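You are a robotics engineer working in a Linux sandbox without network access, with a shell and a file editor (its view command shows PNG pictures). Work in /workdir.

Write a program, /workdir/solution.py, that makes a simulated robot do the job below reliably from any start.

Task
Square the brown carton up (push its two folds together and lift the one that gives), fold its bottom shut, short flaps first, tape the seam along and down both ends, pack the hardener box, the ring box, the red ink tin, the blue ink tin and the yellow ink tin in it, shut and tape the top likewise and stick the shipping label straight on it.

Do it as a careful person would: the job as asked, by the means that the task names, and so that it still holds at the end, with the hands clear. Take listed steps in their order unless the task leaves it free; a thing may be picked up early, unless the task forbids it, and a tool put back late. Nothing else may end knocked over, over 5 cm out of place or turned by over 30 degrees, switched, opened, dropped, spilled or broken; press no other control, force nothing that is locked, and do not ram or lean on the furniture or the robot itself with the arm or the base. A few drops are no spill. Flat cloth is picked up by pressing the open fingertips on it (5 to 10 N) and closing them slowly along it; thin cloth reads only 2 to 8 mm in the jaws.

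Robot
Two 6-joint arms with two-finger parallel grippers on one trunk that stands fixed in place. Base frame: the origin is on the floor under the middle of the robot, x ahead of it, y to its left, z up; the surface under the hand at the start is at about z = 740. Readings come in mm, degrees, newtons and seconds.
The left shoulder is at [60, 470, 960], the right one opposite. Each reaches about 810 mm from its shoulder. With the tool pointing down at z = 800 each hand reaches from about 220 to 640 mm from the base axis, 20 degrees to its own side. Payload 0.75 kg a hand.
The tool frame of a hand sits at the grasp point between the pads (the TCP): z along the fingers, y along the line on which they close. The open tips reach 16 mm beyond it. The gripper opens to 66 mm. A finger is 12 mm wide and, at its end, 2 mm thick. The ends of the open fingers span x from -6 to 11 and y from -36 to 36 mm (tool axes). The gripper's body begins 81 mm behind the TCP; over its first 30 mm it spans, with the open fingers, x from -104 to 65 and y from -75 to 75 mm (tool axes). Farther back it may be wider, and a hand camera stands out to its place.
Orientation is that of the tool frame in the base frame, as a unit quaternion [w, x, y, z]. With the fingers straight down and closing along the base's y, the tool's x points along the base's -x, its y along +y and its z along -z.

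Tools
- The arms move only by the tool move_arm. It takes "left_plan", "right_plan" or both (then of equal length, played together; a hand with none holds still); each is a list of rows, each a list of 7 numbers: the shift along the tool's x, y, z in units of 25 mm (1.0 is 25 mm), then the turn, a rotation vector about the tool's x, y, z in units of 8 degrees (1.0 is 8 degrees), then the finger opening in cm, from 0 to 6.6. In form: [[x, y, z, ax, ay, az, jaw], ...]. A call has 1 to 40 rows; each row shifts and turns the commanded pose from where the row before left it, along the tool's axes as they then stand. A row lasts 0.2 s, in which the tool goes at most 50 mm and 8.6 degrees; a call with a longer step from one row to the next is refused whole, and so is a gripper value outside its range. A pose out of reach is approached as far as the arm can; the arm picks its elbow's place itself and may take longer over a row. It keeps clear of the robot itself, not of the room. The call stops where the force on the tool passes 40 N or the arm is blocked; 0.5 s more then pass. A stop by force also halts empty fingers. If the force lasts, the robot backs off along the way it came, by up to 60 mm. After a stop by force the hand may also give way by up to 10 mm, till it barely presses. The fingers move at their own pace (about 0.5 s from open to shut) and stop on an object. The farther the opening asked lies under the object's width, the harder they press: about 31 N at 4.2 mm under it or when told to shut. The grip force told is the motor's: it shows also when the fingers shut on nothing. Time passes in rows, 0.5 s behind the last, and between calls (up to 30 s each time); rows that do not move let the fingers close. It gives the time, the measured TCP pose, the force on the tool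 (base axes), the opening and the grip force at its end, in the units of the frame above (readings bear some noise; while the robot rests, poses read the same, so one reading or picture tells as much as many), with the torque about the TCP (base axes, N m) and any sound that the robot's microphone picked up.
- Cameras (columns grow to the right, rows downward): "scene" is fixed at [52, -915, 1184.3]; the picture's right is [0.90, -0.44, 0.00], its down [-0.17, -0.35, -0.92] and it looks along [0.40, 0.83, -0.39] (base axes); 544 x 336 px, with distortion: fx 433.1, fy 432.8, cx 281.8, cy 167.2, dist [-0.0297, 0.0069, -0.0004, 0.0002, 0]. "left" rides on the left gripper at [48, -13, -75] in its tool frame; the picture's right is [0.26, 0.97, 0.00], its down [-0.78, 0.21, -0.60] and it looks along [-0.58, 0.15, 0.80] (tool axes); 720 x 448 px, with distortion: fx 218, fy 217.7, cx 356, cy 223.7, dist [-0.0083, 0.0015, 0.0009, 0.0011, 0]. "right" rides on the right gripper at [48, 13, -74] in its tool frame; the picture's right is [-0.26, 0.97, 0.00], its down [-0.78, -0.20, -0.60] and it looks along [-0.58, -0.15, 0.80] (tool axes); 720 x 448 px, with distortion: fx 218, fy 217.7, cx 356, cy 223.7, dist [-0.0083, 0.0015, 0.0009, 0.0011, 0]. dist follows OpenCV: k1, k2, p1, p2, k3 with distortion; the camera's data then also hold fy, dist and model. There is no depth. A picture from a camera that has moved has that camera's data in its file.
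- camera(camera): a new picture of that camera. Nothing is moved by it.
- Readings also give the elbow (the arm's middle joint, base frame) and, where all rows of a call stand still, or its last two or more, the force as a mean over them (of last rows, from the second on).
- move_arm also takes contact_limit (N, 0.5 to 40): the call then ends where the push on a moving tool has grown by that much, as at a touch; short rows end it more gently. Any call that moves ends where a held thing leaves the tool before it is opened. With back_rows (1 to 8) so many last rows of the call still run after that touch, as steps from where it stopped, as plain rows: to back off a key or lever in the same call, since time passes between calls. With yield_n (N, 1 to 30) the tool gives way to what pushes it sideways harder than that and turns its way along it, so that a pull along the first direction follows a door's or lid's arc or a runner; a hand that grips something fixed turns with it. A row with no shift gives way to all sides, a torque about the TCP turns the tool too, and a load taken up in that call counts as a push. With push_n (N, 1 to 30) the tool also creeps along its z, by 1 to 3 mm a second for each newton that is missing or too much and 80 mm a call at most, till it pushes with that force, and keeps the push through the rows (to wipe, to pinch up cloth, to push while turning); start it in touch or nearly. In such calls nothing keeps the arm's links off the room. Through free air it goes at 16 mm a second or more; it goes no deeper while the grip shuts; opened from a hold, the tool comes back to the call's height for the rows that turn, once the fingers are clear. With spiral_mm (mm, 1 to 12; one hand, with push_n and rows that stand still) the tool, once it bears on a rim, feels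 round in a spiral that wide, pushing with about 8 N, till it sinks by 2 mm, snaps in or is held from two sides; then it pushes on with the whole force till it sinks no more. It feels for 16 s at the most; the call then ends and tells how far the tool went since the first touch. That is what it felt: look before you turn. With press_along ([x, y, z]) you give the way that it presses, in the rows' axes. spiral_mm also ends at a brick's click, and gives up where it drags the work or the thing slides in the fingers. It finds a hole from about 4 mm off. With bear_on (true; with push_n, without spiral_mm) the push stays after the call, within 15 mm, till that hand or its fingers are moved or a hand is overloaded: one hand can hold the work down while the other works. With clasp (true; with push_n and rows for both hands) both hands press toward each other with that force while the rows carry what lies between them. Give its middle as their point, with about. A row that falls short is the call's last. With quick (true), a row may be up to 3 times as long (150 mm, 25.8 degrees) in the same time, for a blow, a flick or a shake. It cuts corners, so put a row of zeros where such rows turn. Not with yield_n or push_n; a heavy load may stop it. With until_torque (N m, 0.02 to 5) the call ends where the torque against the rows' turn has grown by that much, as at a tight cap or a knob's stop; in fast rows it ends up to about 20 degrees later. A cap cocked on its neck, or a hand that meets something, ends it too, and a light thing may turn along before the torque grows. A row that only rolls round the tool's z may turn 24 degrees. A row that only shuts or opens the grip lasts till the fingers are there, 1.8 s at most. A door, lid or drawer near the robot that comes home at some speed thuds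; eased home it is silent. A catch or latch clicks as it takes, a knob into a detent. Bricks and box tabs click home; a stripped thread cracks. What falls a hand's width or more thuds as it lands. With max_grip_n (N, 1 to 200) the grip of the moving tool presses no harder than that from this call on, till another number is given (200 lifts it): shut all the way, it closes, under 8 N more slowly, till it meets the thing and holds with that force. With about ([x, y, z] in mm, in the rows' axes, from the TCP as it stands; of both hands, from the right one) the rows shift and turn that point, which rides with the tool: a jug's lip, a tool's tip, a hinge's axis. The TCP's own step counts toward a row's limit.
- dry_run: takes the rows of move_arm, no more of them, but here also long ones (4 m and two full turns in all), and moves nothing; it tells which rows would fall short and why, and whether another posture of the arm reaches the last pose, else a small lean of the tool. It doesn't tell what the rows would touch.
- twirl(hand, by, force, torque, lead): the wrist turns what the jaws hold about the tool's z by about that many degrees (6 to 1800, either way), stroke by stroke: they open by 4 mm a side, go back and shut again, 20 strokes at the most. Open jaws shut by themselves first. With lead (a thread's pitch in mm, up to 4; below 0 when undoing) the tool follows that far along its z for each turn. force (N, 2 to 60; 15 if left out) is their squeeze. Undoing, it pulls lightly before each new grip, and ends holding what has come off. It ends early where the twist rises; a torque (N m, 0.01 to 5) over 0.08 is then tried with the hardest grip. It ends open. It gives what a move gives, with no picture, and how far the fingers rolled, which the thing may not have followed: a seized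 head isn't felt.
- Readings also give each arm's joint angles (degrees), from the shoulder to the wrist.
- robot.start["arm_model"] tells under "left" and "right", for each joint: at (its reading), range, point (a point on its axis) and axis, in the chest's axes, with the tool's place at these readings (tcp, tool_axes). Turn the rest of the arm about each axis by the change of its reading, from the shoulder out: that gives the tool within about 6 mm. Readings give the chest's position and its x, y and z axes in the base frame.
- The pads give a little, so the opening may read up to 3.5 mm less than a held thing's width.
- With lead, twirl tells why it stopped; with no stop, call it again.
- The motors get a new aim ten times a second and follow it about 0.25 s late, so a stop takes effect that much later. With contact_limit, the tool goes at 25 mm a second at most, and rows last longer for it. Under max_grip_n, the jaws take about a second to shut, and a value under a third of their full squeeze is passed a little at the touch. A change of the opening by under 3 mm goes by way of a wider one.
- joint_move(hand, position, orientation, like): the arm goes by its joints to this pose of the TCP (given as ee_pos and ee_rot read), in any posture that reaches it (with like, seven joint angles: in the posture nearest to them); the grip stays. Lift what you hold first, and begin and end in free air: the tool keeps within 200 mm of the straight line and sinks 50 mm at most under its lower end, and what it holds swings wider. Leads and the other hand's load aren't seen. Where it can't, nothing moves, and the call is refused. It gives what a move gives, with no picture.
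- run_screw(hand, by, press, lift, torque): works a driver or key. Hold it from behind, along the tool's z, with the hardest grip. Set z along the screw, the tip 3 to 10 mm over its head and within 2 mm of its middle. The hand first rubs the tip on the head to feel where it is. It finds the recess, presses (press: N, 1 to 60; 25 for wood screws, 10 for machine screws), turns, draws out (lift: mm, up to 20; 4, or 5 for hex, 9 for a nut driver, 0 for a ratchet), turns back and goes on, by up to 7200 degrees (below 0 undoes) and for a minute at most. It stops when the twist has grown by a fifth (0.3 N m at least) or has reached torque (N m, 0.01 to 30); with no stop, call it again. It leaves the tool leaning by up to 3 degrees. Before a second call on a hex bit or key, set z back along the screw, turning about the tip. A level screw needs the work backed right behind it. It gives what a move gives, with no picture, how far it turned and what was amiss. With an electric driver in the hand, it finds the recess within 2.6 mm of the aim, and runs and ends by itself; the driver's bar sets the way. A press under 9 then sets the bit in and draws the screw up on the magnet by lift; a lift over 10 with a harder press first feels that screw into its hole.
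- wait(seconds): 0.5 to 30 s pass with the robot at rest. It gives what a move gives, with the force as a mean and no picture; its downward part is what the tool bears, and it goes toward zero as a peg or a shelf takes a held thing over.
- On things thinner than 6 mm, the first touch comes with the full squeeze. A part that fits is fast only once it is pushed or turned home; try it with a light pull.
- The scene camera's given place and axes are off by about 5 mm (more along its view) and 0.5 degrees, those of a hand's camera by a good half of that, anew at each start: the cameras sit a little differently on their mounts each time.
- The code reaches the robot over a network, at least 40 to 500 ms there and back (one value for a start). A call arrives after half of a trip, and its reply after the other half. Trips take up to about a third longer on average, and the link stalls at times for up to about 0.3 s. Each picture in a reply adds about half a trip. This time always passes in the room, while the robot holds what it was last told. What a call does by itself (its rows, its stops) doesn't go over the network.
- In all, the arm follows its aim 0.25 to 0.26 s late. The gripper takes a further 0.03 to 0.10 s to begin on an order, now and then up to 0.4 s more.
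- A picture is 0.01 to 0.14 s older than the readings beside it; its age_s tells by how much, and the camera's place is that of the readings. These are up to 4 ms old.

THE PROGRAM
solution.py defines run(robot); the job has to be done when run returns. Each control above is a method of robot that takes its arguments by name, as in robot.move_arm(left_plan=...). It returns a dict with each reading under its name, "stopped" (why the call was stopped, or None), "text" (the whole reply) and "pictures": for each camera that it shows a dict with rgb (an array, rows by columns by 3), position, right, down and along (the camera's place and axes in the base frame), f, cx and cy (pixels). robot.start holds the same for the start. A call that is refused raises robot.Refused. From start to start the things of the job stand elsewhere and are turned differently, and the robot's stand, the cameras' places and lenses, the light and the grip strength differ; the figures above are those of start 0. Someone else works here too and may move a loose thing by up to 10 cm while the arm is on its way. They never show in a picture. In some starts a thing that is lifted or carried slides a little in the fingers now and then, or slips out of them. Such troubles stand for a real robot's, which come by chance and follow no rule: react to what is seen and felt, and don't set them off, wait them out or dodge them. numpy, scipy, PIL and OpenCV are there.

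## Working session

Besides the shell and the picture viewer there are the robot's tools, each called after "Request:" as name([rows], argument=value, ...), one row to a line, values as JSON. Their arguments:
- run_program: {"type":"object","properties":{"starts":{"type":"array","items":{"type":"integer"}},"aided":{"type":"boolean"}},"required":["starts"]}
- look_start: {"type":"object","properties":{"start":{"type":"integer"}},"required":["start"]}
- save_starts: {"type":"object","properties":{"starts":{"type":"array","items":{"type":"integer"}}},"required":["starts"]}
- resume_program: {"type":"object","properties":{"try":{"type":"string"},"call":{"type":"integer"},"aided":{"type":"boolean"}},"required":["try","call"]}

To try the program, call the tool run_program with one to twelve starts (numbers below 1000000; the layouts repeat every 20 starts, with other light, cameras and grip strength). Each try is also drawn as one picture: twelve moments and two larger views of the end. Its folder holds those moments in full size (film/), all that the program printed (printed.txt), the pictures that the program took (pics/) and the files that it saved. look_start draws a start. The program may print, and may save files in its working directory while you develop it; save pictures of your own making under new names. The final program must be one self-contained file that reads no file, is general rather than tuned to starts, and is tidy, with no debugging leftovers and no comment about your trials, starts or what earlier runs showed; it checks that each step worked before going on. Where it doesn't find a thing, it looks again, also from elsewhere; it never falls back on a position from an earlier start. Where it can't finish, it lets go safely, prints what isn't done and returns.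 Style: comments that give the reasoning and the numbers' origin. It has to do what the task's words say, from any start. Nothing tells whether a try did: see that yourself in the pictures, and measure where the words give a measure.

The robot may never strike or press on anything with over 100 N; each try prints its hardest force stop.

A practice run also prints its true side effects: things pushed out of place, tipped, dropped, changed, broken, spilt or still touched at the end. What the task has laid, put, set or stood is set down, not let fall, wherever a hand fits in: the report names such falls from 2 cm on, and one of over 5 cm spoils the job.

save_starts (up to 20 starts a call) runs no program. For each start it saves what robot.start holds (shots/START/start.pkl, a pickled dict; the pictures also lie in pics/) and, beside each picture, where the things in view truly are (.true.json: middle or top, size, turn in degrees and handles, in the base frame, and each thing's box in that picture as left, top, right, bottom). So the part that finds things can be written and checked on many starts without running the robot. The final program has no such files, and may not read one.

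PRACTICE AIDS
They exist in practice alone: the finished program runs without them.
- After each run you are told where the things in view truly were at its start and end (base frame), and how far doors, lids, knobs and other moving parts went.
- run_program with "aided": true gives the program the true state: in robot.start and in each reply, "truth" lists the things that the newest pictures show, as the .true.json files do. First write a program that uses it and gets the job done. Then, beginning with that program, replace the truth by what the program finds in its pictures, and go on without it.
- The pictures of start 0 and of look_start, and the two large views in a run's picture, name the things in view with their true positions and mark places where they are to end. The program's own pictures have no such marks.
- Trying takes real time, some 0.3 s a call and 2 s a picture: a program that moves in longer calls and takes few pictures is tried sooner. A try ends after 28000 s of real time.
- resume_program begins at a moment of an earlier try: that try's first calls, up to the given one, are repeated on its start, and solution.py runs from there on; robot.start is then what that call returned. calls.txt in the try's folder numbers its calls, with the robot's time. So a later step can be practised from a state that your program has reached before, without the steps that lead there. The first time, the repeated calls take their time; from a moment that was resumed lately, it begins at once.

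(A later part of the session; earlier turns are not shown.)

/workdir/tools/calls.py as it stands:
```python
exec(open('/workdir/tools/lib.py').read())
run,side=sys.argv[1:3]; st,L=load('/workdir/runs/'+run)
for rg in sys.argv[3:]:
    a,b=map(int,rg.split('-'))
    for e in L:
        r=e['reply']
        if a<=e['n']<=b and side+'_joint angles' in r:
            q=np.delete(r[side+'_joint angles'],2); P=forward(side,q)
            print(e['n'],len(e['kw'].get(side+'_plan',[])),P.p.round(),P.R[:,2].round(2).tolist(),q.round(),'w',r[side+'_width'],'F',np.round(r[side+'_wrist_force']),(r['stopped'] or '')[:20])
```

```bash
cd /workdir; cat src/i_items.py; cat src/g_things.py
```

```text
# ----------------------------------------------------------------------------------------------
# Picking and placing the five items, which all stand on the left arm's side
# ----------------------------------------------------------------------------------------------

PAD = vec(2, 0, 8)      # the point between the fingers that is brought to an item's middle
RELEASE = 8             # how much wider than an item the jaws open to let it go
ASIDE = 200             # left of this y an item is out of the carton's way


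def item_grasp(item, lean, spin):
    """The tool in an item's frame: across its width, near its top, leaning along its length."""
    return touching((item.size[2] - 9) * Z, attitude(lean, spin, spin), PAD)


def lean_of(grasp):
    return atan2(-grasp.R[2, 0], -grasp.R[2, 2])


def item_balls(item, grasp):
    length, width, height = item.size
    r = min(width, height) / 2
    middles = [(x, y, height / 2) for x in np.linspace(r - length / 2, length / 2 - r, 4) for y in (r - width / 2, width / 2 - r)]
    return np.column_stack([grasp.inv() @ middles, np.full(len(middles), r + 1)])


def holds(arm, item):
    return abs(arm.width - item.size[1] + 1.5) < 5


def grasps(bench, item, leans):
    """Ways to take an item off the table: room, the tool in the item's frame, joint angles above."""
    arm, blocks, options = bench.rig.left, bench.blocks(item), []
    for lean, spin in product(leans, range(0, 360, 30 if item in bench.tins else 180)):
        grasp = item_grasp(item, lean, spin)
        room, q = ease(arm, [(item.pose @ grasp).moved(h * Z) for h in (80, 40, 0)], blocks)
        options.append((min(room, 15) - abs(lean) / 20 - np.abs(q - arm.q).max() / 100, grasp, q))
    return options


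def slide_out(bench, item):
    """Draw an item that the jaws can't get round into the open, with the fingertips on its top."""
    rig, arm, blocks, options = bench.rig, bench.rig.left, bench.blocks(item), []
    for azimuth, spin in product(range(0, 360, 30), range(0, 360, 90)):
        start = touching(item.pose.p + item.size[2] * Z + 10 * heading(azimuth), attitude(25, azimuth, azimuth + spin))
        shift = 45 * heading(azimuth)
        room, q = ease(arm, [start.ahead(-80), start, start.moved(shift)], blocks, 0)
        gap = gap_of_blocks([(pose.moved(shift), half) for pose, half in item.blocks], blocks)
        options.append((min(room, gap / 2), start, shift, q))
    start, shift, q = best(options, f"slide the {item.name} out")
    arm.jaw = 0
    travel(rig, bench.blocks(), left=q)
    rig.move(left=[start.ahead(-5), Press(start, -4 * Z), Press(start.moved(1.2 * shift), -4 * Z),
                   start.moved(shift).ahead(-60)], step=8)
    item.pose, arm.jaw = item.pose.moved(shift), OPEN


def pick(bench, item, leans):
    """Lift an item off the table. Its frame is turned, as its symmetry allows, so that the jaws
    close along its y."""
    rig, arm = bench.rig, bench.rig.left
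    for _ in range(7):
        room, grasp, q = roomiest(grasps(bench, item, leans))
        note(f"take {item.name}", (room,))
        if room < -1:
            slide_out(bench, item)
            continue
        arm.jaw = OPEN
        travel(rig, bench.blocks(), left=q)
        if not bench.stayed(item, [rig.look("left")]):
            continue
        rig.move(left=(item.pose @ grasp).moved(32 * Z), step=20)
        rig.settle(arm)
        rig.move(left=item.pose @ grasp, step=10)
        rig.settle(arm)
        if np.linalg.norm(arm.pose.p - (item.pose @ grasp).p) < 6:
            rig.grip(arm, 0, max_grip_n=20)
        if holds(arm, item):
            # The jaws centre the item between them; the other two ways it stays where it stood.
            grasp = grasp @ Pose(((item.pose @ grasp).inv() @ arm.pose).p * (1, 0, 1))
            rig.move(left=arm.goal.moved(65 * Z), step=15)
            if holds(arm, item):
                arm.held, spin = item_balls(item, grasp), Pose(R=rot_z(grasp.yaw))
                item.pose, bench.in_hand, bench.item_grasp = item.pose @ spin, item, spin.inv() @ grasp
                return
        rig.grip(arm, OPEN)
        rig.move(left=q)
    raise Trouble(f"the {item.name} could not be picked up")


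def sight_held(bench, view):
    """Take the grasp as the hand's camera shows it: the item may have slid or swung between the pads."""
    arm, item, grasp = bench.rig.left, bench.in_hand, bench.item_grasp

    def seen(numbers):
        return (Pose(numbers[:3] + PAD, rot_y(numbers[3])) @ Pose(-PAD) @ grasp.inv()).inv()

    paint, solids = item.looks[0]
    numbers, agreement = fit(lambda numbers: [([view], paint, [view.tool @ seen(numbers).inv() @ solid for solid in solids])],
                             np.zeros(4), [6, 1, 5, 5], reaches=(12, 8, 5, 3, 2))
    note("held", (agreement, numbers[:3], numbers[3]))
    grasp = seen(numbers) if agreement > 0.4 else grasp
    item.pose, arm.held, bench.item_grasp = view.tool @ grasp.inv(), item_balls(item, grasp), grasp


def set_down(bench, pose, sideways=np.zeros(3)):
    """Lower the held item from right above a pose, or from a little to its side, let go and go
    back the same way. False, with the item still in hand, if something is in the way."""
    rig, arm, item, down = bench.rig, bench.rig.left, bench.in_hand, pose @ bench.item_grasp
    way_back = [down.moved(sideways + 52 * Z), arm.goal]
    rig.move(left=way_back[0], step=15)
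    rig.settle(arm, within=1.2)
    rig.move(left=[down.moved(sideways + 8 * Z), down.moved(7 * Z)], step=7)
    if arm.force[2] > 5 and arm.pose.p[2] > arm.goal.p[2] + 6:
        rig.move(left=way_back, step=15)
        return False
    rig.move(left=Press(down, -Z), step=4)
    item.pose, arm.held, bench.in_hand = pose, None, None
    rig.grip(arm, item.size[1] + RELEASE)
    rig.move(left=arm.pose.moved(30 * Z), step=8)
    rig.move(left=way_back, step=25)
    return True


def lost(bench):
    """After a carry: whether the item has slipped out. If so, it is looked for."""
    arm, item = bench.rig.left, bench.in_hand
    if holds(arm, item):
        return False
    item.pose, arm.held, bench.in_hand = on_table(*arm.pose.p[:2], 0), None, None
    bench.rig.grip(arm, OPEN)
    bench.rig.move(left=arm.pose.moved(30 * Z))
    bench.find(item)
    return True


def free_spot(bench):
    """A place out of the way, in easy reach, with room for the fingers all round the held item.
    Gives the item's pose there and the joint angles above it."""
    arm, item, grasp, blocks, spots, options = bench.rig.left, bench.in_hand, bench.item_grasp, bench.blocks(), [], []
    for x, y, turn in product(range(220, 600, 15), range(ASIDE + 20, 500, 15), (0, 50, -50)):
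        pose = on_table(x, y, item.pose.yaw + turn)
        reach = np.linalg.norm((pose.p - SHOULDER["left"])[:2])
        balls = item_balls(item, pose.inv())
        if 270 < reach < 520 and min(bench.inset(ball[:3]) - ball[3] for ball in balls) > 30:
            gap = gap_to_blocks(balls, blocks)
            spots.append((min(gap, 45) - np.linalg.norm(pose.p - item.pose.p) / 50 - abs(turn) / 60, pose))
    for worth, pose in sorted(spots, key=lambda spot: -spot[0])[:100]:
        room, q = ease(arm, [(pose @ grasp).moved(h * Z) for h in (65, 30, 0)], blocks, near=arm.q)
        options.append((min(room, 15) + worth / 3 - np.abs(q - arm.q).max() / 100, pose, q))
    return best(options, f"put the {item.name} aside", 5)


def put_aside(bench):
    rig, item = bench.rig, bench.in_hand
    for _ in range(3):
        spot, q = free_spot(bench)
        travel(rig, bench.blocks(), left=q)
        if lost(bench):
            return
        sight_held(bench, rig.look("left"))
        if set_down(bench, spot):
            return
        for other in bench.items:
            if other not in (item, *bench.packed):
                bench.find(other)
    raise Trouble(f"the {item.name} could not be set down")


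def clear_space(bench):
    """Put the items that stand where the carton is to be worked on farther to the left."""
    for _ in range(2 * len(bench.items)):
        near = [item for item in bench.items if item.pose.p[1] < ASIDE]
        if not near:
            return
        leans = (0, 15, -15, 30, -30)
        item = max(near, key=lambda item: roomiest(grasps(bench, item, leans))[0])
        pick(bench, item, leans)
        put_aside(bench)
    raise Trouble("the items could not be put aside")


# ----------------------------------------------------------------------------------------------
# The things on the table
# ----------------------------------------------------------------------------------------------

def slab(x, y, z):
    return corners(block(Pose(), x, y, z))


def flat_solids():
    """The flat carton. Its frame sits on the table under the middle of the front wall, x from the
    left fold (-110) to the right one (270). The two end walls slope by 2 degrees. Its dark cut
    edges make it look 0.8 mm larger all round than it is."""
    solids, rim = [], 0.8 * CUBE * (1, 1, 0)
    for left, length, z, rise, hinge in ((-110, 220, 0, 0, LONG_HINGE), (50, 220, 8.8, 0, LONG_HINGE),
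                                         (-110, 160, 3.5, 5.3, SHORT_HINGE), (110, 160, 0, 5.3, SHORT_HINGE)):
        frame = Pose((left, 0, z), rot_y(-atan2(rise, length)))
        solids += [frame @ (slab((0, length), (-hinge, hinge), (0, BOARD)) + rim),
                   frame @ (slab((BOARD, length - BOARD), (-hinge - FLAP, hinge + FLAP), (0, BOARD)) + rim)]
    return solids


FLAT = flat_solids()


class Thing:
    """A rigid thing. `looks` lists its paints, each with the solids that wear it; `body` lists
    the extents of the blocks that it fills, in the frame `lean`; `cue` is a stricter paint to
    search the table for. Its frame sits under it, on what it stands on."""

    sure = 0.4      # the share of its outline that must be seen

    def __init__(self, name, looks, body, yaws=(0,), cue=None, lean=Pose()):
        self.name, self.looks, self.body, self.yaws, self.cue, self.lean = name, looks, body, yaws, cue, lean
        self.pose = None

    @property
    def blocks(self):
        return [block(self.pose @ self.lean, *extents) for extents in self.body]

    @property
    def place(self):
        return vec(*self.pose.p[:2], self.pose.yaw)

    @property
    def size(self):
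        return np.ptp(np.array(self.body, float), axis=(0, 2))

    def parts(self, views, pose):
        """Its looks, each with the views that can show it when it lies at about a pose."""
        return [(views, *look) for look in self.looks]

    def fitted(self, views, pose, blocks=(), spread=(15, 15, 0, 0, 0, 10), **options):
        """Its pose near a given one, and how well that agrees with the views. `spread` is how far
        it may lie off along and about the base's axes."""
        spread = np.array(spread, float) * [1, 1, 1, 1, 1, len(self.yaws) > 1]
        free, looks = spread > 0, self.parts(views, pose)

        def placed(numbers):
            change = np.zeros(6)
            change[free] = numbers
            return pose.moved(change[:3]).turned(from_rotvec(change[3:]))

        def parts(numbers):
            return [(seeing, paint, [placed(numbers) @ solid for solid in solids]) for seeing, paint, solids in looks]

        numbers, agreement = fit(parts, np.zeros(free.sum()), spread[free], [STAND_BLOCK, *blocks], **options)
        return placed(numbers), agreement

    def sought(self, views, blocks=(), **area):
        """Its pose anywhere in an area of the table, and how well that agrees with the views."""
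        paint, solids = self.looks[0]
        height = np.mean([solid[:, 2].max() if np.ptp(solid[:, 2]) < 50 else solid[:, 2].mean() for solid in solids])
        place, _ = Plan(views, self.cue or paint, TABLE + height, blocks=blocks, **area).match(solids, self.yaws, rim=12)
        return self.fitted(views, on_table(*place), blocks, reaches=(15, 9, 5, 4))


def flat_carton():
    return Thing("carton", [("card", FLAT)], [((-110, 270), (-130.5, 130.5), (0, 12.3))], range(-180, 0, 3))


def small_box(name, paint, length, width, height):
    extents = (-length / 2, length / 2), (-width / 2, width / 2), (0, height)
    return Thing(name, [(paint, [slab(*extents)])], [extents], range(-90, 90, 6))


def ink_tin(paint):
    """51 mm across and 40 high; its lid is coloured out to a radius of 22.5."""
    body = [((-x, x), (-y, y), (0, 40)) for x, y in ((25.5, 10), (19.5, 19.5), (10, 25.5))]
    return Thing(f"{paint} ink tin", [(paint, [drum(0, 0, 22.5, [40])])], body, cue={"blue": "bright blue"}.get(paint))


HUB, ROLL = drum(-105.5, 59, 36.5, [55.3]), drum(-105.5, 59, 54.6, [7, 55.5])
# The gun's handle with its rounded edges, and the part of it that a hand that holds it sees.
HANDLE, HANDLE_FRONT = (np.vstack([corner + 4 * SPHERE for corner in slab((end, -166), (26.6, 40.4), (18.4, 40))])
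                        for end in (-288, -250))
STRIP = np.array([(x, y, z) for x, y in np.linspace((-57, 84), (-25, 21), 4) for z in (7, 31, 55.5)])      # to the roller
GUN_INSIDES = [("red", np.array([(x, 34, z) for x in range(-283, -165, 23) for z in (23, 36)])),
               ("tape", np.vstack([drum(-105.5, 59, 47, [14, 48])[::3], STRIP[1::3]]))]


class TapeGun(Thing):
    """It lies on its side plate, with the roller over the origin and the handle toward -x."""

    sure = 0.68     # on a wrong side, its handle and a part of its roll give up to 0.58

    def __init__(self):
        body = [((-160, -51), (5, 113), (0, 58)), ((-292, -160), (23, 45), (0, 46)), ((-60, 12), (-12, 40), (0, 56))]
        super().__init__("tape gun", [("red", [HUB, HANDLE])], body, range(-180, 180, 5))

    def parts(self, views, pose):
        facing = [view for view in views if (pose.inv() @ view.pose.p)[2] > 75]
        return [(facing, "red", [HUB, HANDLE]), ([view for view in views if view not in facing], "red", [HANDLE]),
                (views, "taped card", [ROLL, STRIP])]

    def fitted(self, views, pose, blocks=(), **options):
        plate = [block(pose, x, y, (0, 3)) for x, y in (((-172, -70), (18, 74)), ((-70, 0), (3, 40)))]
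        return super().fitted(views, pose, [*blocks, *plate], **options)

    def sought(self, views, blocks=(), **area):
        """After a fall it may lie on any side or lean on something."""
        options = [super().sought(views, blocks, **area)[::-1]]
        for side in range(0, 360, 90) if options[0][0] < self.sure else ():
            pose = self.strewn(views, side, **area)
            for reaches in ((15, 9), (9, 5, 4)):
                pose, agreement = self.fitted(views, pose, blocks, spread=(20, 20, 20, 8, 8, 8), reaches=reaches)
            options.append((agreement - 0.05, pose))
        note("gun options", [option[0] for option in options])
        return roomiest(options)[::-1]

    @staticmethod
    def strewn(views, side, x, y):
        """Roughly how it lies, if on about that side. Guns are strewn with their handles on lines of
        sight to red pixels; those whose insides show their colours best are strewn round again."""
        chance, middle, places = np.random.default_rng(0), HANDLE.mean(0), [[np.mean(x), np.mean(y), TABLE]]
        for view in views:
            red = np.argwhere(view.paint("red") * view.free > 0.5)[:, ::-1]
            places += [view.at_height(chance.choice(red, 40), TABLE + z) for z in range(10, 200, 6) if len(red)]
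        places = np.vstack(places)
        places = places[(x[0] < places[:, 0]) & (places[:, 0] < x[1]) & (y[0] < places[:, 1]) & (places[:, 1] < y[1])]
        guns = np.column_stack([places, chance.normal((0, 0, side), (360, 20, 0), (len(places), 3))])
        for scatter in np.geomspace(14, 2, 10):
            turns, score = Rotation.from_euler("ZYX", guns[:, 3:], degrees=True).as_matrix(), 0
            for view, (paint, inside) in product(views, GUN_INSIDES):
                # The gun's other colour or its grey plate may be in the way; that does not count against it.
                worth = (view.paint(paint) + view.paint("red") + view.paint("taped card") - 1) * view.free
                points = guns[:, None, :3] + (inside - middle) @ turns.transpose(0, 2, 1)
                pixels, eye = view.project(points), middle + (view.pose.p - guns[:, None, :3]) @ turns
                crossing = inside + (eye - inside) * inside[:, 2:] / (inside - eye)[..., 2:]
                covered = (eye[..., 2] < 0) & (np.abs(crossing[..., :2] - (-86, 42)) < (86, 32)).all(-1)
                shown = np.maximum(sample(worth, pixels) * view.inside(pixels), covered - 1.0)
                score += np.where(points[..., 2] > TABLE, shown, -1).mean(1)
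            good = np.argsort(score)[-60:]
            pose = touching(guns[good[-1], :3], turns[good[-1]], middle)
            guns = chance.normal(np.repeat(guns[good], 20, axis=0), scatter * vec(1, 1, 1, 0.5, 0.5, 0))
        return pose


def label_feeder():
    """The origin lies under the label's middle; the label's free end points along -y."""
    deck = [slab((-59, -38), (-27, 79), (75, 75)), slab((38, 59), (-27, 79), (75, 75)), slab((-59, 59), (57, 79), (75, 75))]
    return Thing("label feeder", [("dark", deck), ("light", [slab((-38, 38), (-57, 57), (75, 75))])],
                 [((-60, 60), (-33, 85), (0, 75)), ((-38, 38), (-57, -33), (73, 77))], range(-180, 180, 5))


def leaflet():
    """A card that leans back by 28 degrees from the origin, known by its two lowest pictures."""
    face = Pose(R=rot_y(-62))
    pictures = [face @ slab((13, 80), (-148, -56), (0, 0)),
                face @ [(87, 115, 0), (67, 54, 0), (41, 54, 0), (14, 85, 0), (36, 146, 0), (62, 146, 0)]]
    return Thing("leaflet", [("taped card", pictures)], [((0, 305), (-210, 210), (-150, 5))], range(-30, 31, 4), lean=face)
```

View /workdir/runs/090_start63/film.png

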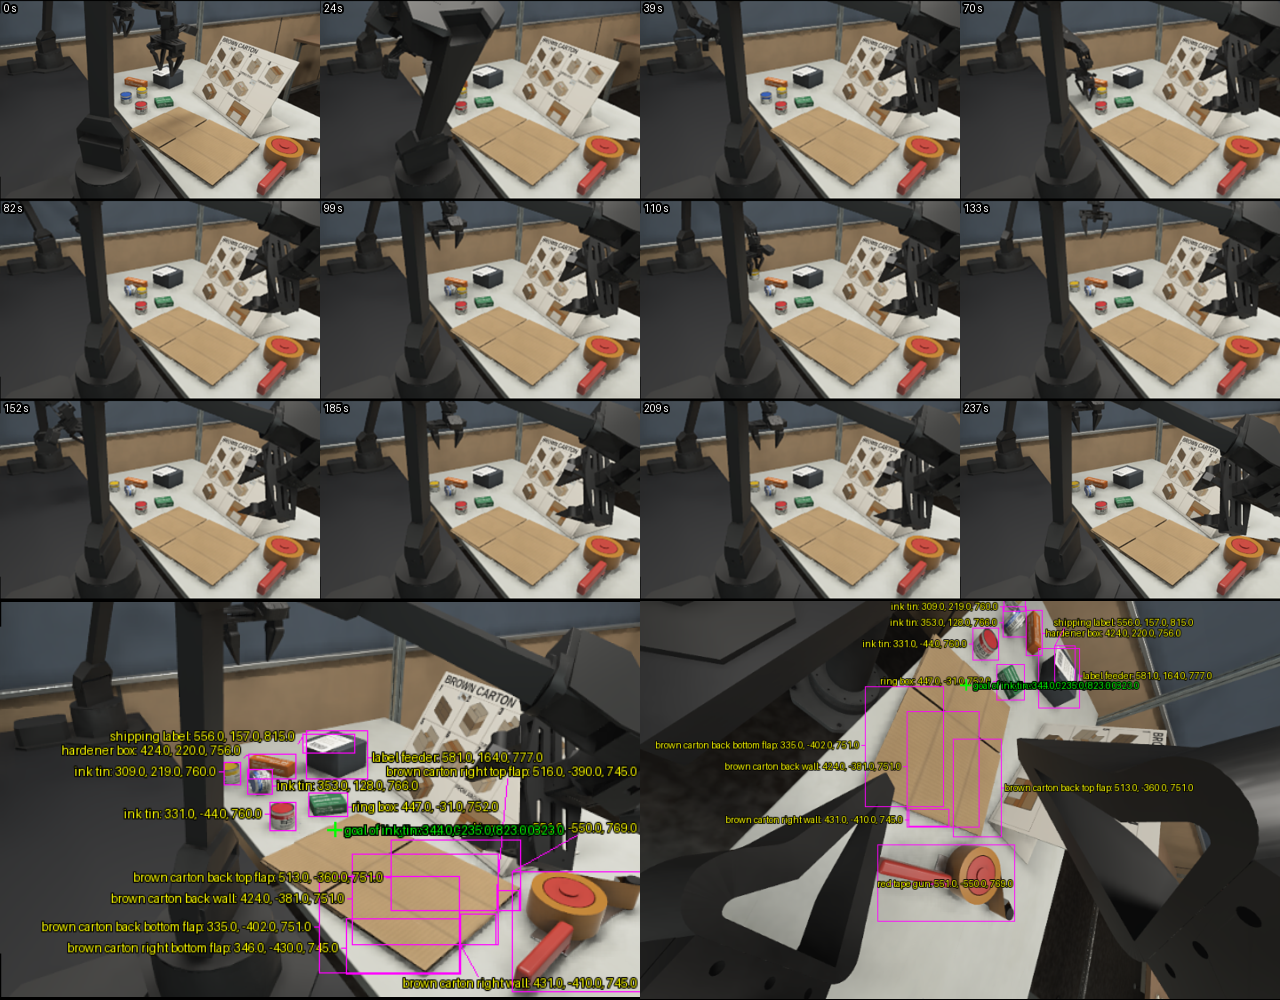

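```bash
cd /workdir; python3 tools/calls.py 090_start63 left 27-37 | cut -c1-260; ls runs/090_start63/ | head -60 | tr '\n' ' '; cat src/h_survey.py | sed -n 95,262p
```

```text
28 3 [308.  70. 812.] [0.0, -0.03, -1.0] [  58.   34.   90.    1.   55. -126.] w 65.9 F [ 0. -0.  2.] 
29 4 [306.  65. 796.] [0.01, -0.04, -1.0] [  58.   35.   90.    1.   52. -126.] w 65.9 F [-5.  4. 22.] 
30 2 [311.  75. 770.] [0.0, -0.03, -1.0] [  57.   38.   92.    1.   49. -126.] w 65.9 F [ 1. -0.  1.] 
31 2 [308.  71. 774.] [0.0, -0.03, -1.0] [  58.   38.   91.    1.   50. -126.] w 65.9 F [ 1.  0. -3.] 
32 1 [308.  69. 776.] [0.0, -0.03, -1.0] [  58.   38.   90.    1.   50. -126.] w 0.0 F [ 2. -3. -2.] 
33 1 [308.  70. 776.] [-0.0, -0.02, -1.0] [  58.   38.   90.    1.   51. -126.] w 65.9 F [ 1.  1. -2.] 
34 3 [310.  74. 854.] [-0.0, 0.01, -1.0] [  58.   30.   87.   -0.   63. -122.] w 65.9 F [-0.  1. -2.] 
35 1 [312.  75. 855.] [0.0, 0.01, -1.0] [  58.   30.   87.   -0.   63. -122.] w 65.9 F [ 0. -2. -2.] 
37 20 [ 238.  214. 1017.] [0.27, -0.42, -0.86] [ 54. -27. 129.   2.  47.  -4.] w 65.9 F [ 0. -4.  1.] 
c002_left.png c003_right.png c005_left.png c006_right.png c008_left.png c009_right.png c011_left.png c012_right.png c014_left.png c015_right.png c017_left.png c018_right.png c020_left.png c021_right.png c023_left.png c024_right.png c025_scene.png c027_left.png c036_left.png c038_left.png c040_left.png c042_left.png c044_left.png c046_left.png c050_left.png c056_left.png c065_left.png c067_left.png c069_left.png c071_left.png c073_left.png c075_left.png c079_left.png c081_left.png c083_left.png c085_left.png c087_left.png c089_left.png c093_left.png c095_left.png c097_left.png c099_left.png c101_left.png c103_left.png c107_left.png c109_left.png c111_left.png c113_left.png c115_left.png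 c117_left.png c121_left.png c123_left.png c125_left.png c127_left.png c129_left.png c131_left.png c133_left.png c135_left.png calls.txt ck_survey.pkl         self.tins = [ink_tin(paint) for paint in ("red", "blue", "yellow")]
        self.items = [self.ring_box, *self.tins, self.hardener]
        self.carton, self.gun, self.feeder, self.leaflet = flat_carton(), TapeGun(), label_feeder(), leaflet()
        self.table = None
        self.false_alarm = False            # the last look took the carton for moved, and a better one did not
        self.gun_home = None                # where the gun lay
        self.gun_fallen = False             # it has slipped out of the hand since it lay there
        self.gun_hangs = 0                  # the hold, while it hangs by its tail
        self.gun_grip = None                # the tool in the held gun's frame
        self.gun_shift = np.zeros(3)        # how far the loaded hand is off its reading
        self.tails_heard = None             # of a strip that is laid but not yet looked at
        self.in_hand = self.item_grasp = None       # the item in the left hand, and the tool in its frame
        self.packed, self.mirror = [], None         # and which way round their slots are laid
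        self.label_grip, self.label_laid = None, False

    def blocks(self, *without):
        things = [self.carton, self.gun, self.feeder, self.leaflet, *self.items]
        return [part for thing in things if thing.pose and thing not in (*without, *self.packed, self.in_hand) for part in thing.blocks]

    def inset(self, point):
        """How far a point lies inside the table's near and left edges."""
        x, y, _ = self.table.inv() @ point
        return min(x, -y)

    def survey(self):
        rig, views = self.rig, []
        for places in zip(*SURVEY.values()):
            travel(rig, UNKNOWN, **{side: Pose(place[:3], attitude(*place[3:])) for side, place in zip(SIDES, places)})
            views += [rig.look(side) for side in SIDES]
        views.append(rig.look("scene"))
        whiten(rig, views)
        place, _ = Plan(views, "card", TABLE + 10).match(FLAT, self.carton.yaws)
        place, agreement = calibrate(rig, views, place)
        note("calibration", (agreement,))
        if agreement < 0.75:
            raise Trouble("the flat carton was not seen clearly")
        self.carton.pose, self.table = on_table(*place), table_corner(views)
        rig.left.fixtures = [*ROBOT_BLOCKS, block(self.table, (-900, 900), (WALL, WALL + 200), (0, 900))]
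        # The gun and the red tin share a colour, as do the leaflet's pictures and the carton.
        left, right, back = dict(y=(-250, 560)), dict(x=(130, 850), y=(-850, -250)), dict(x=(place[0] + 170, 950))
        for thing, area in [(self.leaflet, back), (self.feeder, left), (self.gun, right), *[(i, left) for i in self.items]]:
            thing.pose, agreement = thing.sought(views, **area)
            if agreement < 0.35:
                self.find(thing, **area)
        self.gun_home = self.gun.pose

    def viewpoint(self, arm, target, azimuth, lean, distance, others=None, sight=None):
        """Joint angles at which a hand's camera looks at a point, from about the given side."""
        options, blocks = [], self.blocks()
        for swerve, tilt, spin, nearer in product((0, -30, 30, -60, 60), (0, -15, 15), range(0, 360, 90), (0, 60)):
            R = attitude(lean + tilt, azimuth + swerve, azimuth + swerve + spin)
            R, way = (R, R @ SIGHT) if sight is None else (R @ axes(sight, X).T, R[:, 2])
            pose = touching(target - (distance - nearer) * way, R, arm.eye.p)
            room, q = ease(arm, [pose], blocks, held=arm.held, others=others)
            cost = (abs(swerve) + 2 * abs(tilt) + nearer / 2 + spin % 180 / 3 + np.abs(q - arm.q).max() / 5) / 20
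            options.append((min(room, 20) - cost, q))
        return best(options, "look", -10)[0]

    def view_from(self, arm, target, azimuth, lean, distance):
        others = balls_of(self.rig.right if arm is self.rig.left else self.rig.left)
        travel(self.rig, self.blocks(), **{arm.side: self.viewpoint(arm, target, azimuth, lean, distance, others)})
        return self.rig.look(arm.side)

    def find(self, thing, **area):
        """Look for a thing from several sides, round where it was last seen."""
        middle = thing.blocks[0][0].p
        arm = self.rig.left if middle[1] > -50 else self.rig.right
        area = area or dict(x=(middle[0] - 220, middle[0] + 220), y=(middle[1] - 300, middle[1] + 300))
        views, found = [self.rig.look("scene")] if arm is self.rig.right else [], []
        if arm.held is None:
            arm.jaw = OPEN
        for swerve, lean in ((0, 30), (70, 30), (-70, 30), (0, 5), (140, 20)):
            with suppress(Trouble):
                views.append(self.view_from(arm, middle, homeward(arm, middle) + swerve, lean, 380))
                pose, agreement = thing.sought(views, self.blocks(thing), **area)
                note("find", (agreement, pose))
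                found.append((agreement, pose))
                if agreement > thing.sure:
                    break
                if agreement > 0.35:
                    thing.pose = pose
                    middle = thing.blocks[0][0].p
        if roomiest(found[-3:])[0] < min(thing.sure, 0.5):
            raise Trouble(f"the {thing.name} was not found")
        thing.pose = roomiest(found[-3:])[1]

    def stayed(self, thing, views, within=8.0):
        """Bring a thing's pose up to date from close by. False if it is not where it was."""
        before = thing.pose
        pose, agreement = thing.fitted(views, before, self.blocks(thing))
        note(thing.name, (agreement, pose.p - before.p))
        if agreement < 0.4:
            self.find(thing)
            return False
        thing.pose = pose
        return np.linalg.norm(pose.p - before.p) < within and abs(wrap(pose.yaw - before.yaw)) < within

    def views_round(self, target, swerves=(0, 40), lean=40, distance=400):
        """Pictures of a point from all three cameras, the hands' so far round from their shoulders.
        A hand that holds the tape gun stays where it is."""
        rig, ends = self.rig, {}
        others = balls_of(rig.right) if rig.right.load else None
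        for arm, swerve in zip(rig.arms.values(), swerves):
            if not arm.load:
                ends[arm.side] = self.viewpoint(arm, target, homeward(arm, target) + swerve, lean, distance, others)
                others = balls_of(arm, ends[arm.side])
        travel(rig, self.blocks(), **ends)
        for arm in rig.arms.values():
            if arm.held is None and arm.jaw < OPEN:
                rig.grip(arm, OPEN)
        return [rig.look(camera) for camera in rig.mounts]

    def sight_carton(self, model, starts, spread, views=()):
        """Find the numbers, near one of the starts, for which model(numbers) is the carton as it
        now stands. Unless the given views show that, the hands go and look, and the place where they
        see most card is tried too: the first two numbers shift the carton."""
        def solids(numbers):
            return [corners(part) for part in model(numbers).blocks]

        self.carton = model(starts[0])
        blocks = [STAND_BLOCK, *self.blocks(self.carton)]
        for swerves in (None, (0, 40), (-40, 80))[not views:]:
            if swerves:
                views = [*views, *self.views_round(self.carton.pose.p, swerves)]
                plan = Plan(views, "card", self.carton.pose.p[2], x=(130, 620), y=(-450, 450), blocks=blocks)
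                middle = np.median(plan.points[plan.image > plan.image.max() - 0.4], axis=0)
                starts = [*starts, starts[-1] + np.pad((middle - model(starts[-1]).pose.p)[:2], (0, len(spread) - 2))]
            for rough, start in product((False, True), starts):
                guess = cover_best(views, "taped card", solids, start, 3 * np.array(spread)) if rough else start
                numbers, agreement = fit(lambda numbers: [(views, "taped card", solids(numbers))], guess, spread, blocks)
                note("carton", (agreement, numbers))
                if agreement > 0.62:
                    self.carton = model(numbers)
                    return numbers
        raise Trouble("the carton does not stand as it should")

    def sight_standing(self, flaps=(3, 3, 3, 3), views=()):
        """Bring the standing carton up to date; `flaps` is how uncertain its upper flaps' angles are."""
        carton = self.carton

        def model(numbers):
            return carton.but(pose=Pose((*numbers[:2], carton.pose.p[2]), rot_z(numbers[2])),
                              shear=numbers[3], upper=numbers[4:])

        self.sight_carton(model, [[*carton.place, carton.shear, *carton.upper]], [20, 20, 8, 4, *flaps], views)
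        tell("seen")
        return self.carton

    def carton_stayed(self, views=None):
        """A last look before the carton is touched, good to about 5 mm. False, with the carton
        found anew, if it is not where it was."""
        carton, views = self.carton, views or [self.rig.look(camera) for camera in self.rig.mounts]
        if isinstance(carton, Thing):
            return self.stayed(carton, views, within=13)

        def model(numbers):
            return carton.but(pose=carton.pose.moved([*numbers[:2], 0]).turned(rot_z(numbers[2])))

        numbers, agreement = fit(lambda numbers: [(views, "taped card", [corners(part) for part in model(numbers).blocks])],
                                 np.zeros(3), [10, 10, 4], [STAND_BLOCK, *self.blocks(carton)], reaches=(15, 9, 5, 4))
        note("carton still", (agreement, numbers))
        if agreement > 0.45 and np.linalg.norm(numbers * (1, 1, 2)) < 8 or self.false_alarm:
            self.false_alarm = False
            return True
        self.false_alarm = np.linalg.norm(self.sight_carton(model, [np.zeros(3)], [30, 30, 8])) < 6
        return False
```

```bash
cd /workdir; cat src/c_view.py; cat src/f_fit.py
```

```text
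# ----------------------------------------------------------------------------------------------
# Pictures
# ----------------------------------------------------------------------------------------------

# A finger as its hand's camera sees it: z, half width and thickness of some sections. The rail
# that carries the fingers covers the picture from this part of its height on.
FINGER = [(17, 8, 3), (-10, 16, 13), (-28, 22, 22), (-40, 26, 29), (-52, 28, 32), (-76, 20, 34)]
RAIL_ROW = 0.9
SPHERE = np.array([unit((x, y, z)) for x in (-1, 0, 1) for y in (-1, 0, 1) for z in (-1, 0, 1) if x or y or z])

# Paints once the table is white: hue, its tolerance, least and greatest saturation, least and
# greatest brightness (the table's is 1). The limits lie midway between a thing and its ground.
PAINTS = {"card": (32, 9, 0.18, 0.55, 0.25, 9), "taped card": (32, 10, 0.18, 9, 0.14, 9),
          "tape": (30, 12, 0.55, 9, 0.05, 9), "orange": (20, 8, 0.42, 9, 0.2, 9),
          "red": (356, 13, 0.22, 9, 0.2, 9), "yellow": (50, 10, 0.25, 9, 0.4, 9),
          "blue": (224, 16, 0.18, 9, 0.18, 9), "bright blue": (224, 16, 0.27, 9, 0.62, 9),
          "green": (145, 30, 0.25, 9, 0.12, 9),
          "dark": (0, 999, -9, 0.45, -9, 0.62), "light": (0, 999, -9, 0.15, 0.6, 9)}


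def ramp(x, middle, width):
    return np.clip((x - middle) / width + 0.5, 0, 1)


class View:
    """One picture with its lens and the pose of its camera (x right, y down, z along)."""

    def __init__(self, rig, camera, picture):
        self.rgb = np.ascontiguousarray(picture["rgb"])
        self.height, self.width = self.rgb.shape[:2]
        self.focal = vec(picture["f"], picture.get("fy", picture["f"]))
        self.centre = vec(picture["cx"], picture["cy"])
        self.dist = np.array(picture.get("dist", np.zeros(5)), float)
        self.told = camera_pose(picture)
        self.rig, self.camera = rig, camera
        self.arm = rig.arms.get(camera)
        if self.arm:
            self.q = self.arm.q
            self.crept = forward(camera, self.q).inv() @ self.told @ self.arm.eye.inv()     # since its reading
        self.place()
        self.free = self.uncovered()
        self.paints = {}

    def paint(self, name):
        """How surely each pixel shows a paint, from 0 to 1."""
        if name not in self.paints:
            hue, tolerance, pale, deep, dark, bright = PAINTS[name]
            rgb = cv2.GaussianBlur(np.float32(self.rgb / self.rig.white[self.camera]), (0, 0), 0.6)
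            h, s, v = cv2.split(cv2.cvtColor(rgb, cv2.COLOR_RGB2HSV))
            self.paints[name] = np.minimum.reduce([
                ramp(np.abs(wrap(h - hue)), tolerance, -5), ramp(s, pale, 0.16), ramp(s, deep, -0.1),
                ramp(v, dark, 0.15), ramp(v, bright, -0.15)])
        return self.paints[name]

    def place(self):
        """Put the camera where the calibration, as it now stands, has it."""
        if self.arm:
            self.tool = self.arm.true(self.q) @ self.crept
            self.pose = self.tool @ self.arm.eye @ self.rig.mounts[self.camera]
        else:
            self.pose = self.told @ self.rig.mounts[self.camera]

    def uncovered(self):
        """1 where no part of the robot is in the way."""
        free = np.ones((self.height, self.width), np.float32)
        for arm in self.rig.arms.values():
            if arm is self.arm:
                free[int(RAIL_ROW * self.height):] = 0
                for side in (-1, 1):
                    self.fill(free, self.tool @ [(x, side * (arm.width / 2 + y), z) for z, half, thick in FINGER
                                                 for x in (-half, half) for y in (-1, thick)], 0)
                continue
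            for ball in arm_balls(arm.side, arm.q + arm.offsets, arm.width):
                if (ball[:3] - self.pose.p) @ self.pose.R[:, 2] > 2 * ball[3]:
                    self.fill(free, ball[:3] + (ball[3] + 8) * SPHERE, 0)
        return free

    def fill(self, image, points, value, scale=1.0):
        """Paint the outline of a convex body into an image of `scale` times the picture's size."""
        pixels = self.project(points)
        pixels = (pixels[pixels[:, 0] > -9e3] + 0.5) * scale - 0.5
        if len(pixels) > 2:
            cv2.fillConvexPoly(image, cv2.convexHull(np.int32(np.round(pixels * 16))), value, shift=4)

    def project(self, points, pose=None):
        """Pixels of base-frame points. Points behind the camera land far outside the picture."""
        c = (pose or self.pose).inv() @ np.asarray(points, float)
        xy = np.clip(c[..., :2] / np.maximum(c[..., 2:], 1e-3), -20, 20)
        x, y = xy[..., 0], xy[..., 1]
        k1, k2, p1, p2, k3 = self.dist
        r2 = np.minimum(x * x + y * y, 5.0)
        gain = 1 + r2 * (k1 + r2 * (k2 + r2 * k3))
        bent = np.stack([x * gain + 2 * p1 * x * y + p2 * (r2 + 2 * x * x),
                         y * gain + p1 * (r2 + 2 * y * y) + 2 * p2 * x * y], -1)
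        return np.where(c[..., 2:] > 1, bent * self.focal + self.centre, -1e4)

    def rays(self, pixels, pose=None):
        K = np.array([[self.focal[0], 0, self.centre[0]], [0, self.focal[1], self.centre[1]], [0, 0, 1]])
        xy = cv2.undistortPoints(np.asarray(pixels, float).reshape(-1, 1, 2), K, self.dist)[:, 0]
        return np.column_stack([xy, np.ones(len(xy))]) @ (pose or self.pose).R.T

    def on_plane(self, pixels, point, normal=Z, pose=None):
        """Where the rays through pixels meet a plane."""
        rays, eye = self.rays(pixels, pose), (pose or self.pose).p
        return eye + rays * ((point - eye) @ normal / (rays @ normal))[:, None]

    def at_height(self, pixels, z, pose=None):
        return self.on_plane(pixels, z * Z, Z, pose)

    def inside(self, pixels, margin=2):
        return ((pixels[..., 0] >= margin) & (pixels[..., 0] < self.width - 1 - margin)
                & (pixels[..., 1] >= margin) & (pixels[..., 1] < self.height - 1 - margin))


def sample(image, pixels):
    """The image's values at pixels (any shape x 2), interpolated."""
    flat = np.asarray(pixels, np.float32).reshape(-1, 2)
    parts = [cv2.remap(image, flat[i:i + 30000, None], None, cv2.INTER_LINEAR,
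                       borderMode=cv2.BORDER_REPLICATE) for i in range(0, len(flat), 30000)]
    return np.concatenate(parts).reshape(pixels.shape[:-1] + image.shape[2:])


# ----------------------------------------------------------------------------------------------
# Finding things: a model's outline is laid on the edges of its paint in several pictures.
# ----------------------------------------------------------------------------------------------

CUBE = np.array([(x, y, z) for x in (-1, 1) for y in (-1, 1) for z in (-1, 1)], float)


def corners(a_block):
    return a_block[0] @ (CUBE * a_block[1])


def drum(x, y, radius, heights):
    return np.array([(x + radius * cos(a), y + radius * sin(a), z) for z in heights for a in range(0, 360, 15)])


def hidden(eye, points, blocks):
    """Whether a block stands between the eye and each point."""
    behind = np.zeros(points.shape[:-1], bool)
    for pose, half in blocks:
        start = pose.inv() @ eye
        way = pose.inv() @ points - start + 1e-9
        a, b = (-half - start) / way, (half - start) / way
        enters, leaves = np.minimum(a, b).max(-1), np.maximum(a, b).min(-1)
        behind |= (enters < leaves) & (leaves > 0) & (enters < 0.99)
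    return behind


class Outline:
    """Points on the outline of some convex solids in a view, and the paint's edge near each,
    sought `reach` mm to both sides. `open` tells the points in sight, `found` those with an edge."""

    def __init__(self, view, solids, paint, reach, blocks=()):
        self.view = view
        vertices = np.vstack(solids)
        pixels = view.project(vertices)
        cover = np.zeros(view.free.shape, np.float32)
        rows, first = [np.zeros((0, 5))], 0
        for solid in solids:
            own = pixels[first:first + len(solid)]
            view.fill(cover, solid, 1)
            if own.min() > -9e3:
                hull = cv2.convexHull(np.float32(own), returnPoints=False)[:, 0]
                for i, j in zip(hull, np.roll(hull, -1)):
                    side = own[j] - own[i]
                    count = int(np.clip(np.linalg.norm(side) / 6, 1, 40))
                    outward = unit(vec(side[1], -side[0]) + 1e-9)
                    rows.append([(first + i, first + j, (k + 0.5) / count, *outward) for k in range(count)])
            first += len(solid)
        rows = np.vstack(rows + [np.zeros(5)])
        self.ends, self.share, self.normal = rows[:, :2].astype(int), rows[:, 2:3], rows[:, 3:]
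        points = self.points(vertices)
        at = view.project(points)
        self.open = (view.inside(at, 5) & (sample(cover, at + 2.5 * self.normal) < 0.3)
                     & (sample(cover, at - 1.5 * self.normal) > 0.5) & (sample(view.free, at) > 0.99)
                     & ~hidden(view.pose.p, points, blocks))
        self.mm = np.linalg.norm(points - view.pose.p, axis=1) / view.focal[0]      # per pixel
        offset, self.found = self.seek(at, view.paint(paint), np.clip(reach / self.mm, 3, 50))
        self.found &= self.open
        # The room's walls are as brown as the carton: beyond the table, an edge may not show.
        x, y, _ = view.at_height(at, TABLE).T
        beyond = (x < 300) | (x > 780) | (y > 400) | (points[:, 2] > view.pose.p[2])
        self.open &= self.found | ~beyond | (sample(view.paint(paint), at + 4 * self.normal) < 0.4)
        self.edge = at + offset[:, None] * self.normal
        if reach < 8:
            self.edge += self.sharpen()[:, None] * self.normal

    def points(self, vertices):
        return (1 - self.share) * vertices[self.ends[:, 0]] + self.share * vertices[self.ends[:, 1]]

    def seek(self, at, paint, reach):
        """Along each normal, where the paint drops most from one stretch to the next."""
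        span = 24 if reach.mean() < 8 else 12
        steps = np.arange(-30 - span, 30 + span) + 0.5
        line = at[:, None] + (steps * reach[:, None] / 30)[..., None] * self.normal[:, None]
        usable = self.view.inside(line) & (sample(self.view.free, line) > 0.99)

        def stretches(values):
            sums = np.cumsum(np.pad(values, ((0, 0), (1, 0))), axis=1)
            return (sums[:, span:] - sums[:, :-span]) / span

        means, sight = stretches(sample(paint, line)), stretches(usable)
        drop = (means[:, :-span] - means[:, span:]) * (sight[:, :-span] + sight[:, span:] > 1.99)
        best = np.argmax(drop - 0.2 * np.abs(np.linspace(-1, 1, 61)), axis=1)
        return (best - 30) * reach / 30, (drop[np.arange(len(at)), best] > 0.5) & (best % 60 > 0)

    def sharpen(self):
        """The last fraction of a pixel: where the colour is halfway from inside to outside."""
        steps = np.arange(-2.75, 3, 0.5)
        colours = sample(np.float32(self.view.rgb), self.edge[:, None] + steps[:, None] * self.normal[:, None])
        inner, outer = colours[:, :2].mean(1), colours[:, -2:].mean(1)
        change = inner - outer
        part = ((colours - outer[:, None]) * change[:, None]).sum(2) / ((change ** 2).sum(1)[:, None] + 1)
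        return np.clip(part, 0, 1).sum(1) * 0.5 - 3

    def misses(self, vertices):
        """Pixels from the model's outline to the edges found."""
        at = self.view.project(self.points(vertices)[self.found])
        return ((at - self.edge[self.found]) * self.normal[self.found]).sum(1)


def fit(parts, start, spread, blocks=(), reaches=(25, 15, 9, 5, 4)):
    """The numbers at which a model suits the views best, and the share of its outline in sight
    that then lies on an edge. parts(numbers) lists views, paint and solids for each of its parts;
    `spread` is how far each number may be expected to lie from `start`."""
    start, spread = np.array(start, float), np.array(spread, float)
    change = np.zeros(len(start))
    for reach in reaches:
        outlines = [[Outline(view, solids, paint, reach, blocks) for view in views]
                    for views, paint, solids in parts(start + change * spread)]
        scale = max(0.7, reach / 6)

        def misses(trial):
            shapes = [np.vstack(solids) for _, _, solids in parts(start + trial * spread)]
            return np.concatenate([o.misses(shape) for shape, group in zip(shapes, outlines) for o in group])

        def cost(trial):
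            # Stray edges count less and less. Neighbouring points err alike, hence the 0.4.
            m = misses(trial)
            return np.r_[0.4 * np.sign(m) * np.sqrt(np.log1p((m / scale) ** 2)), trial]

        change = least_squares(cost, change, method="lm", max_nfev=6 * (len(start) + 1),
                               xtol=1e-3, ftol=1e-3).x
    in_sight = sum(o.open.sum() for group in outlines for o in group)
    return start + change * spread, (np.abs(misses(change)) < 2).sum() / max(in_sight, 12)


def cover_best(views, paint, solids, start, spread):
    """A rough fit from far off: the numbers at which solids(numbers) cover most of the paint and
    least else. Each round scatters its trials like the best of the round before."""
    scale, chance = 0.25, np.random.default_rng(0)
    gains = [cv2.resize((2 * view.paint(paint) - 1) * view.free, None, fx=scale, fy=scale,
                        interpolation=cv2.INTER_AREA) for view in views]

    def gain(numbers):
        total, model = 0.0, solids(numbers)
        for view, worth in zip(views, gains):
            cover = np.zeros_like(worth)
            for solid in model:
                view.fill(cover, solid, 1, scale)
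            total += (cover * worth).sum()
        return total

    for _ in range(8):
        good = sorted(chance.normal(start, spread, (120, len(start))), key=gain)[-15:]
        start, spread = np.mean(good, 0), 1.2 * np.std(good, 0)
    return start


class Plan:
    """A paint as seen from above on a level plane: from -1 (absent in all views) to 1."""

    CELL = 3.0

    def __init__(self, views, paint, z, x=(130, 760), y=(-820, 520), blocks=()):
        xs, ys = np.meshgrid(np.arange(*x, self.CELL), np.arange(*y, self.CELL), indexing="ij")
        self.points = np.stack([xs, ys, np.full(xs.shape, z)], -1)
        votes, weights = np.zeros(xs.shape), np.full(xs.shape, 0.1)
        for view in views:
            pixels, ray = view.project(self.points), view.pose.p - self.points
            # Steep views count more: in them an error of height or of tilt shifts things least.
            weight = (view.inside(pixels) * sample(view.free, pixels) * ray[..., 2] ** 2 / (ray ** 2).sum(-1)
                      * ~hidden(view.pose.p, self.points, [STAND_BLOCK, *blocks]))
            votes += weight * (2 * sample(view.paint(paint), pixels) - 1)
            weights += weight
        self.image = np.float32(votes / weights)

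    def match(self, faces, yaws, rim=20):
        """x, y and yaw at which convex faces with a bare rim round them suit best, and how well."""
        half = int((max(np.linalg.norm(face[:, :2], axis=1).max() for face in faces) + rim) / self.CELL) + 1
        padded, best = np.pad(self.image, half), (None, -9)
        for yaw in yaws:
            inner = np.zeros((2 * half + 1,) * 2, np.float32)
            for face in faces:
                cells = (face @ rot_z(yaw).T)[:, 1::-1] / self.CELL + half
                cv2.fillConvexPoly(inner, cv2.convexHull(np.int32(np.round(cells))), 1)
            size = 2 * int(rim / self.CELL) + 1
            outer = cv2.dilate(inner, cv2.getStructuringElement(cv2.MORPH_ELLIPSE, (size, size))) - inner
            score = cv2.matchTemplate(padded, (inner / inner.sum() - outer / outer.sum()) / 2, cv2.TM_CCORR)
            if score.max() > best[1]:
                best = vec(*self.points[np.unravel_index(score.argmax(), score.shape)][:2], yaw), score.max()
        return best
```

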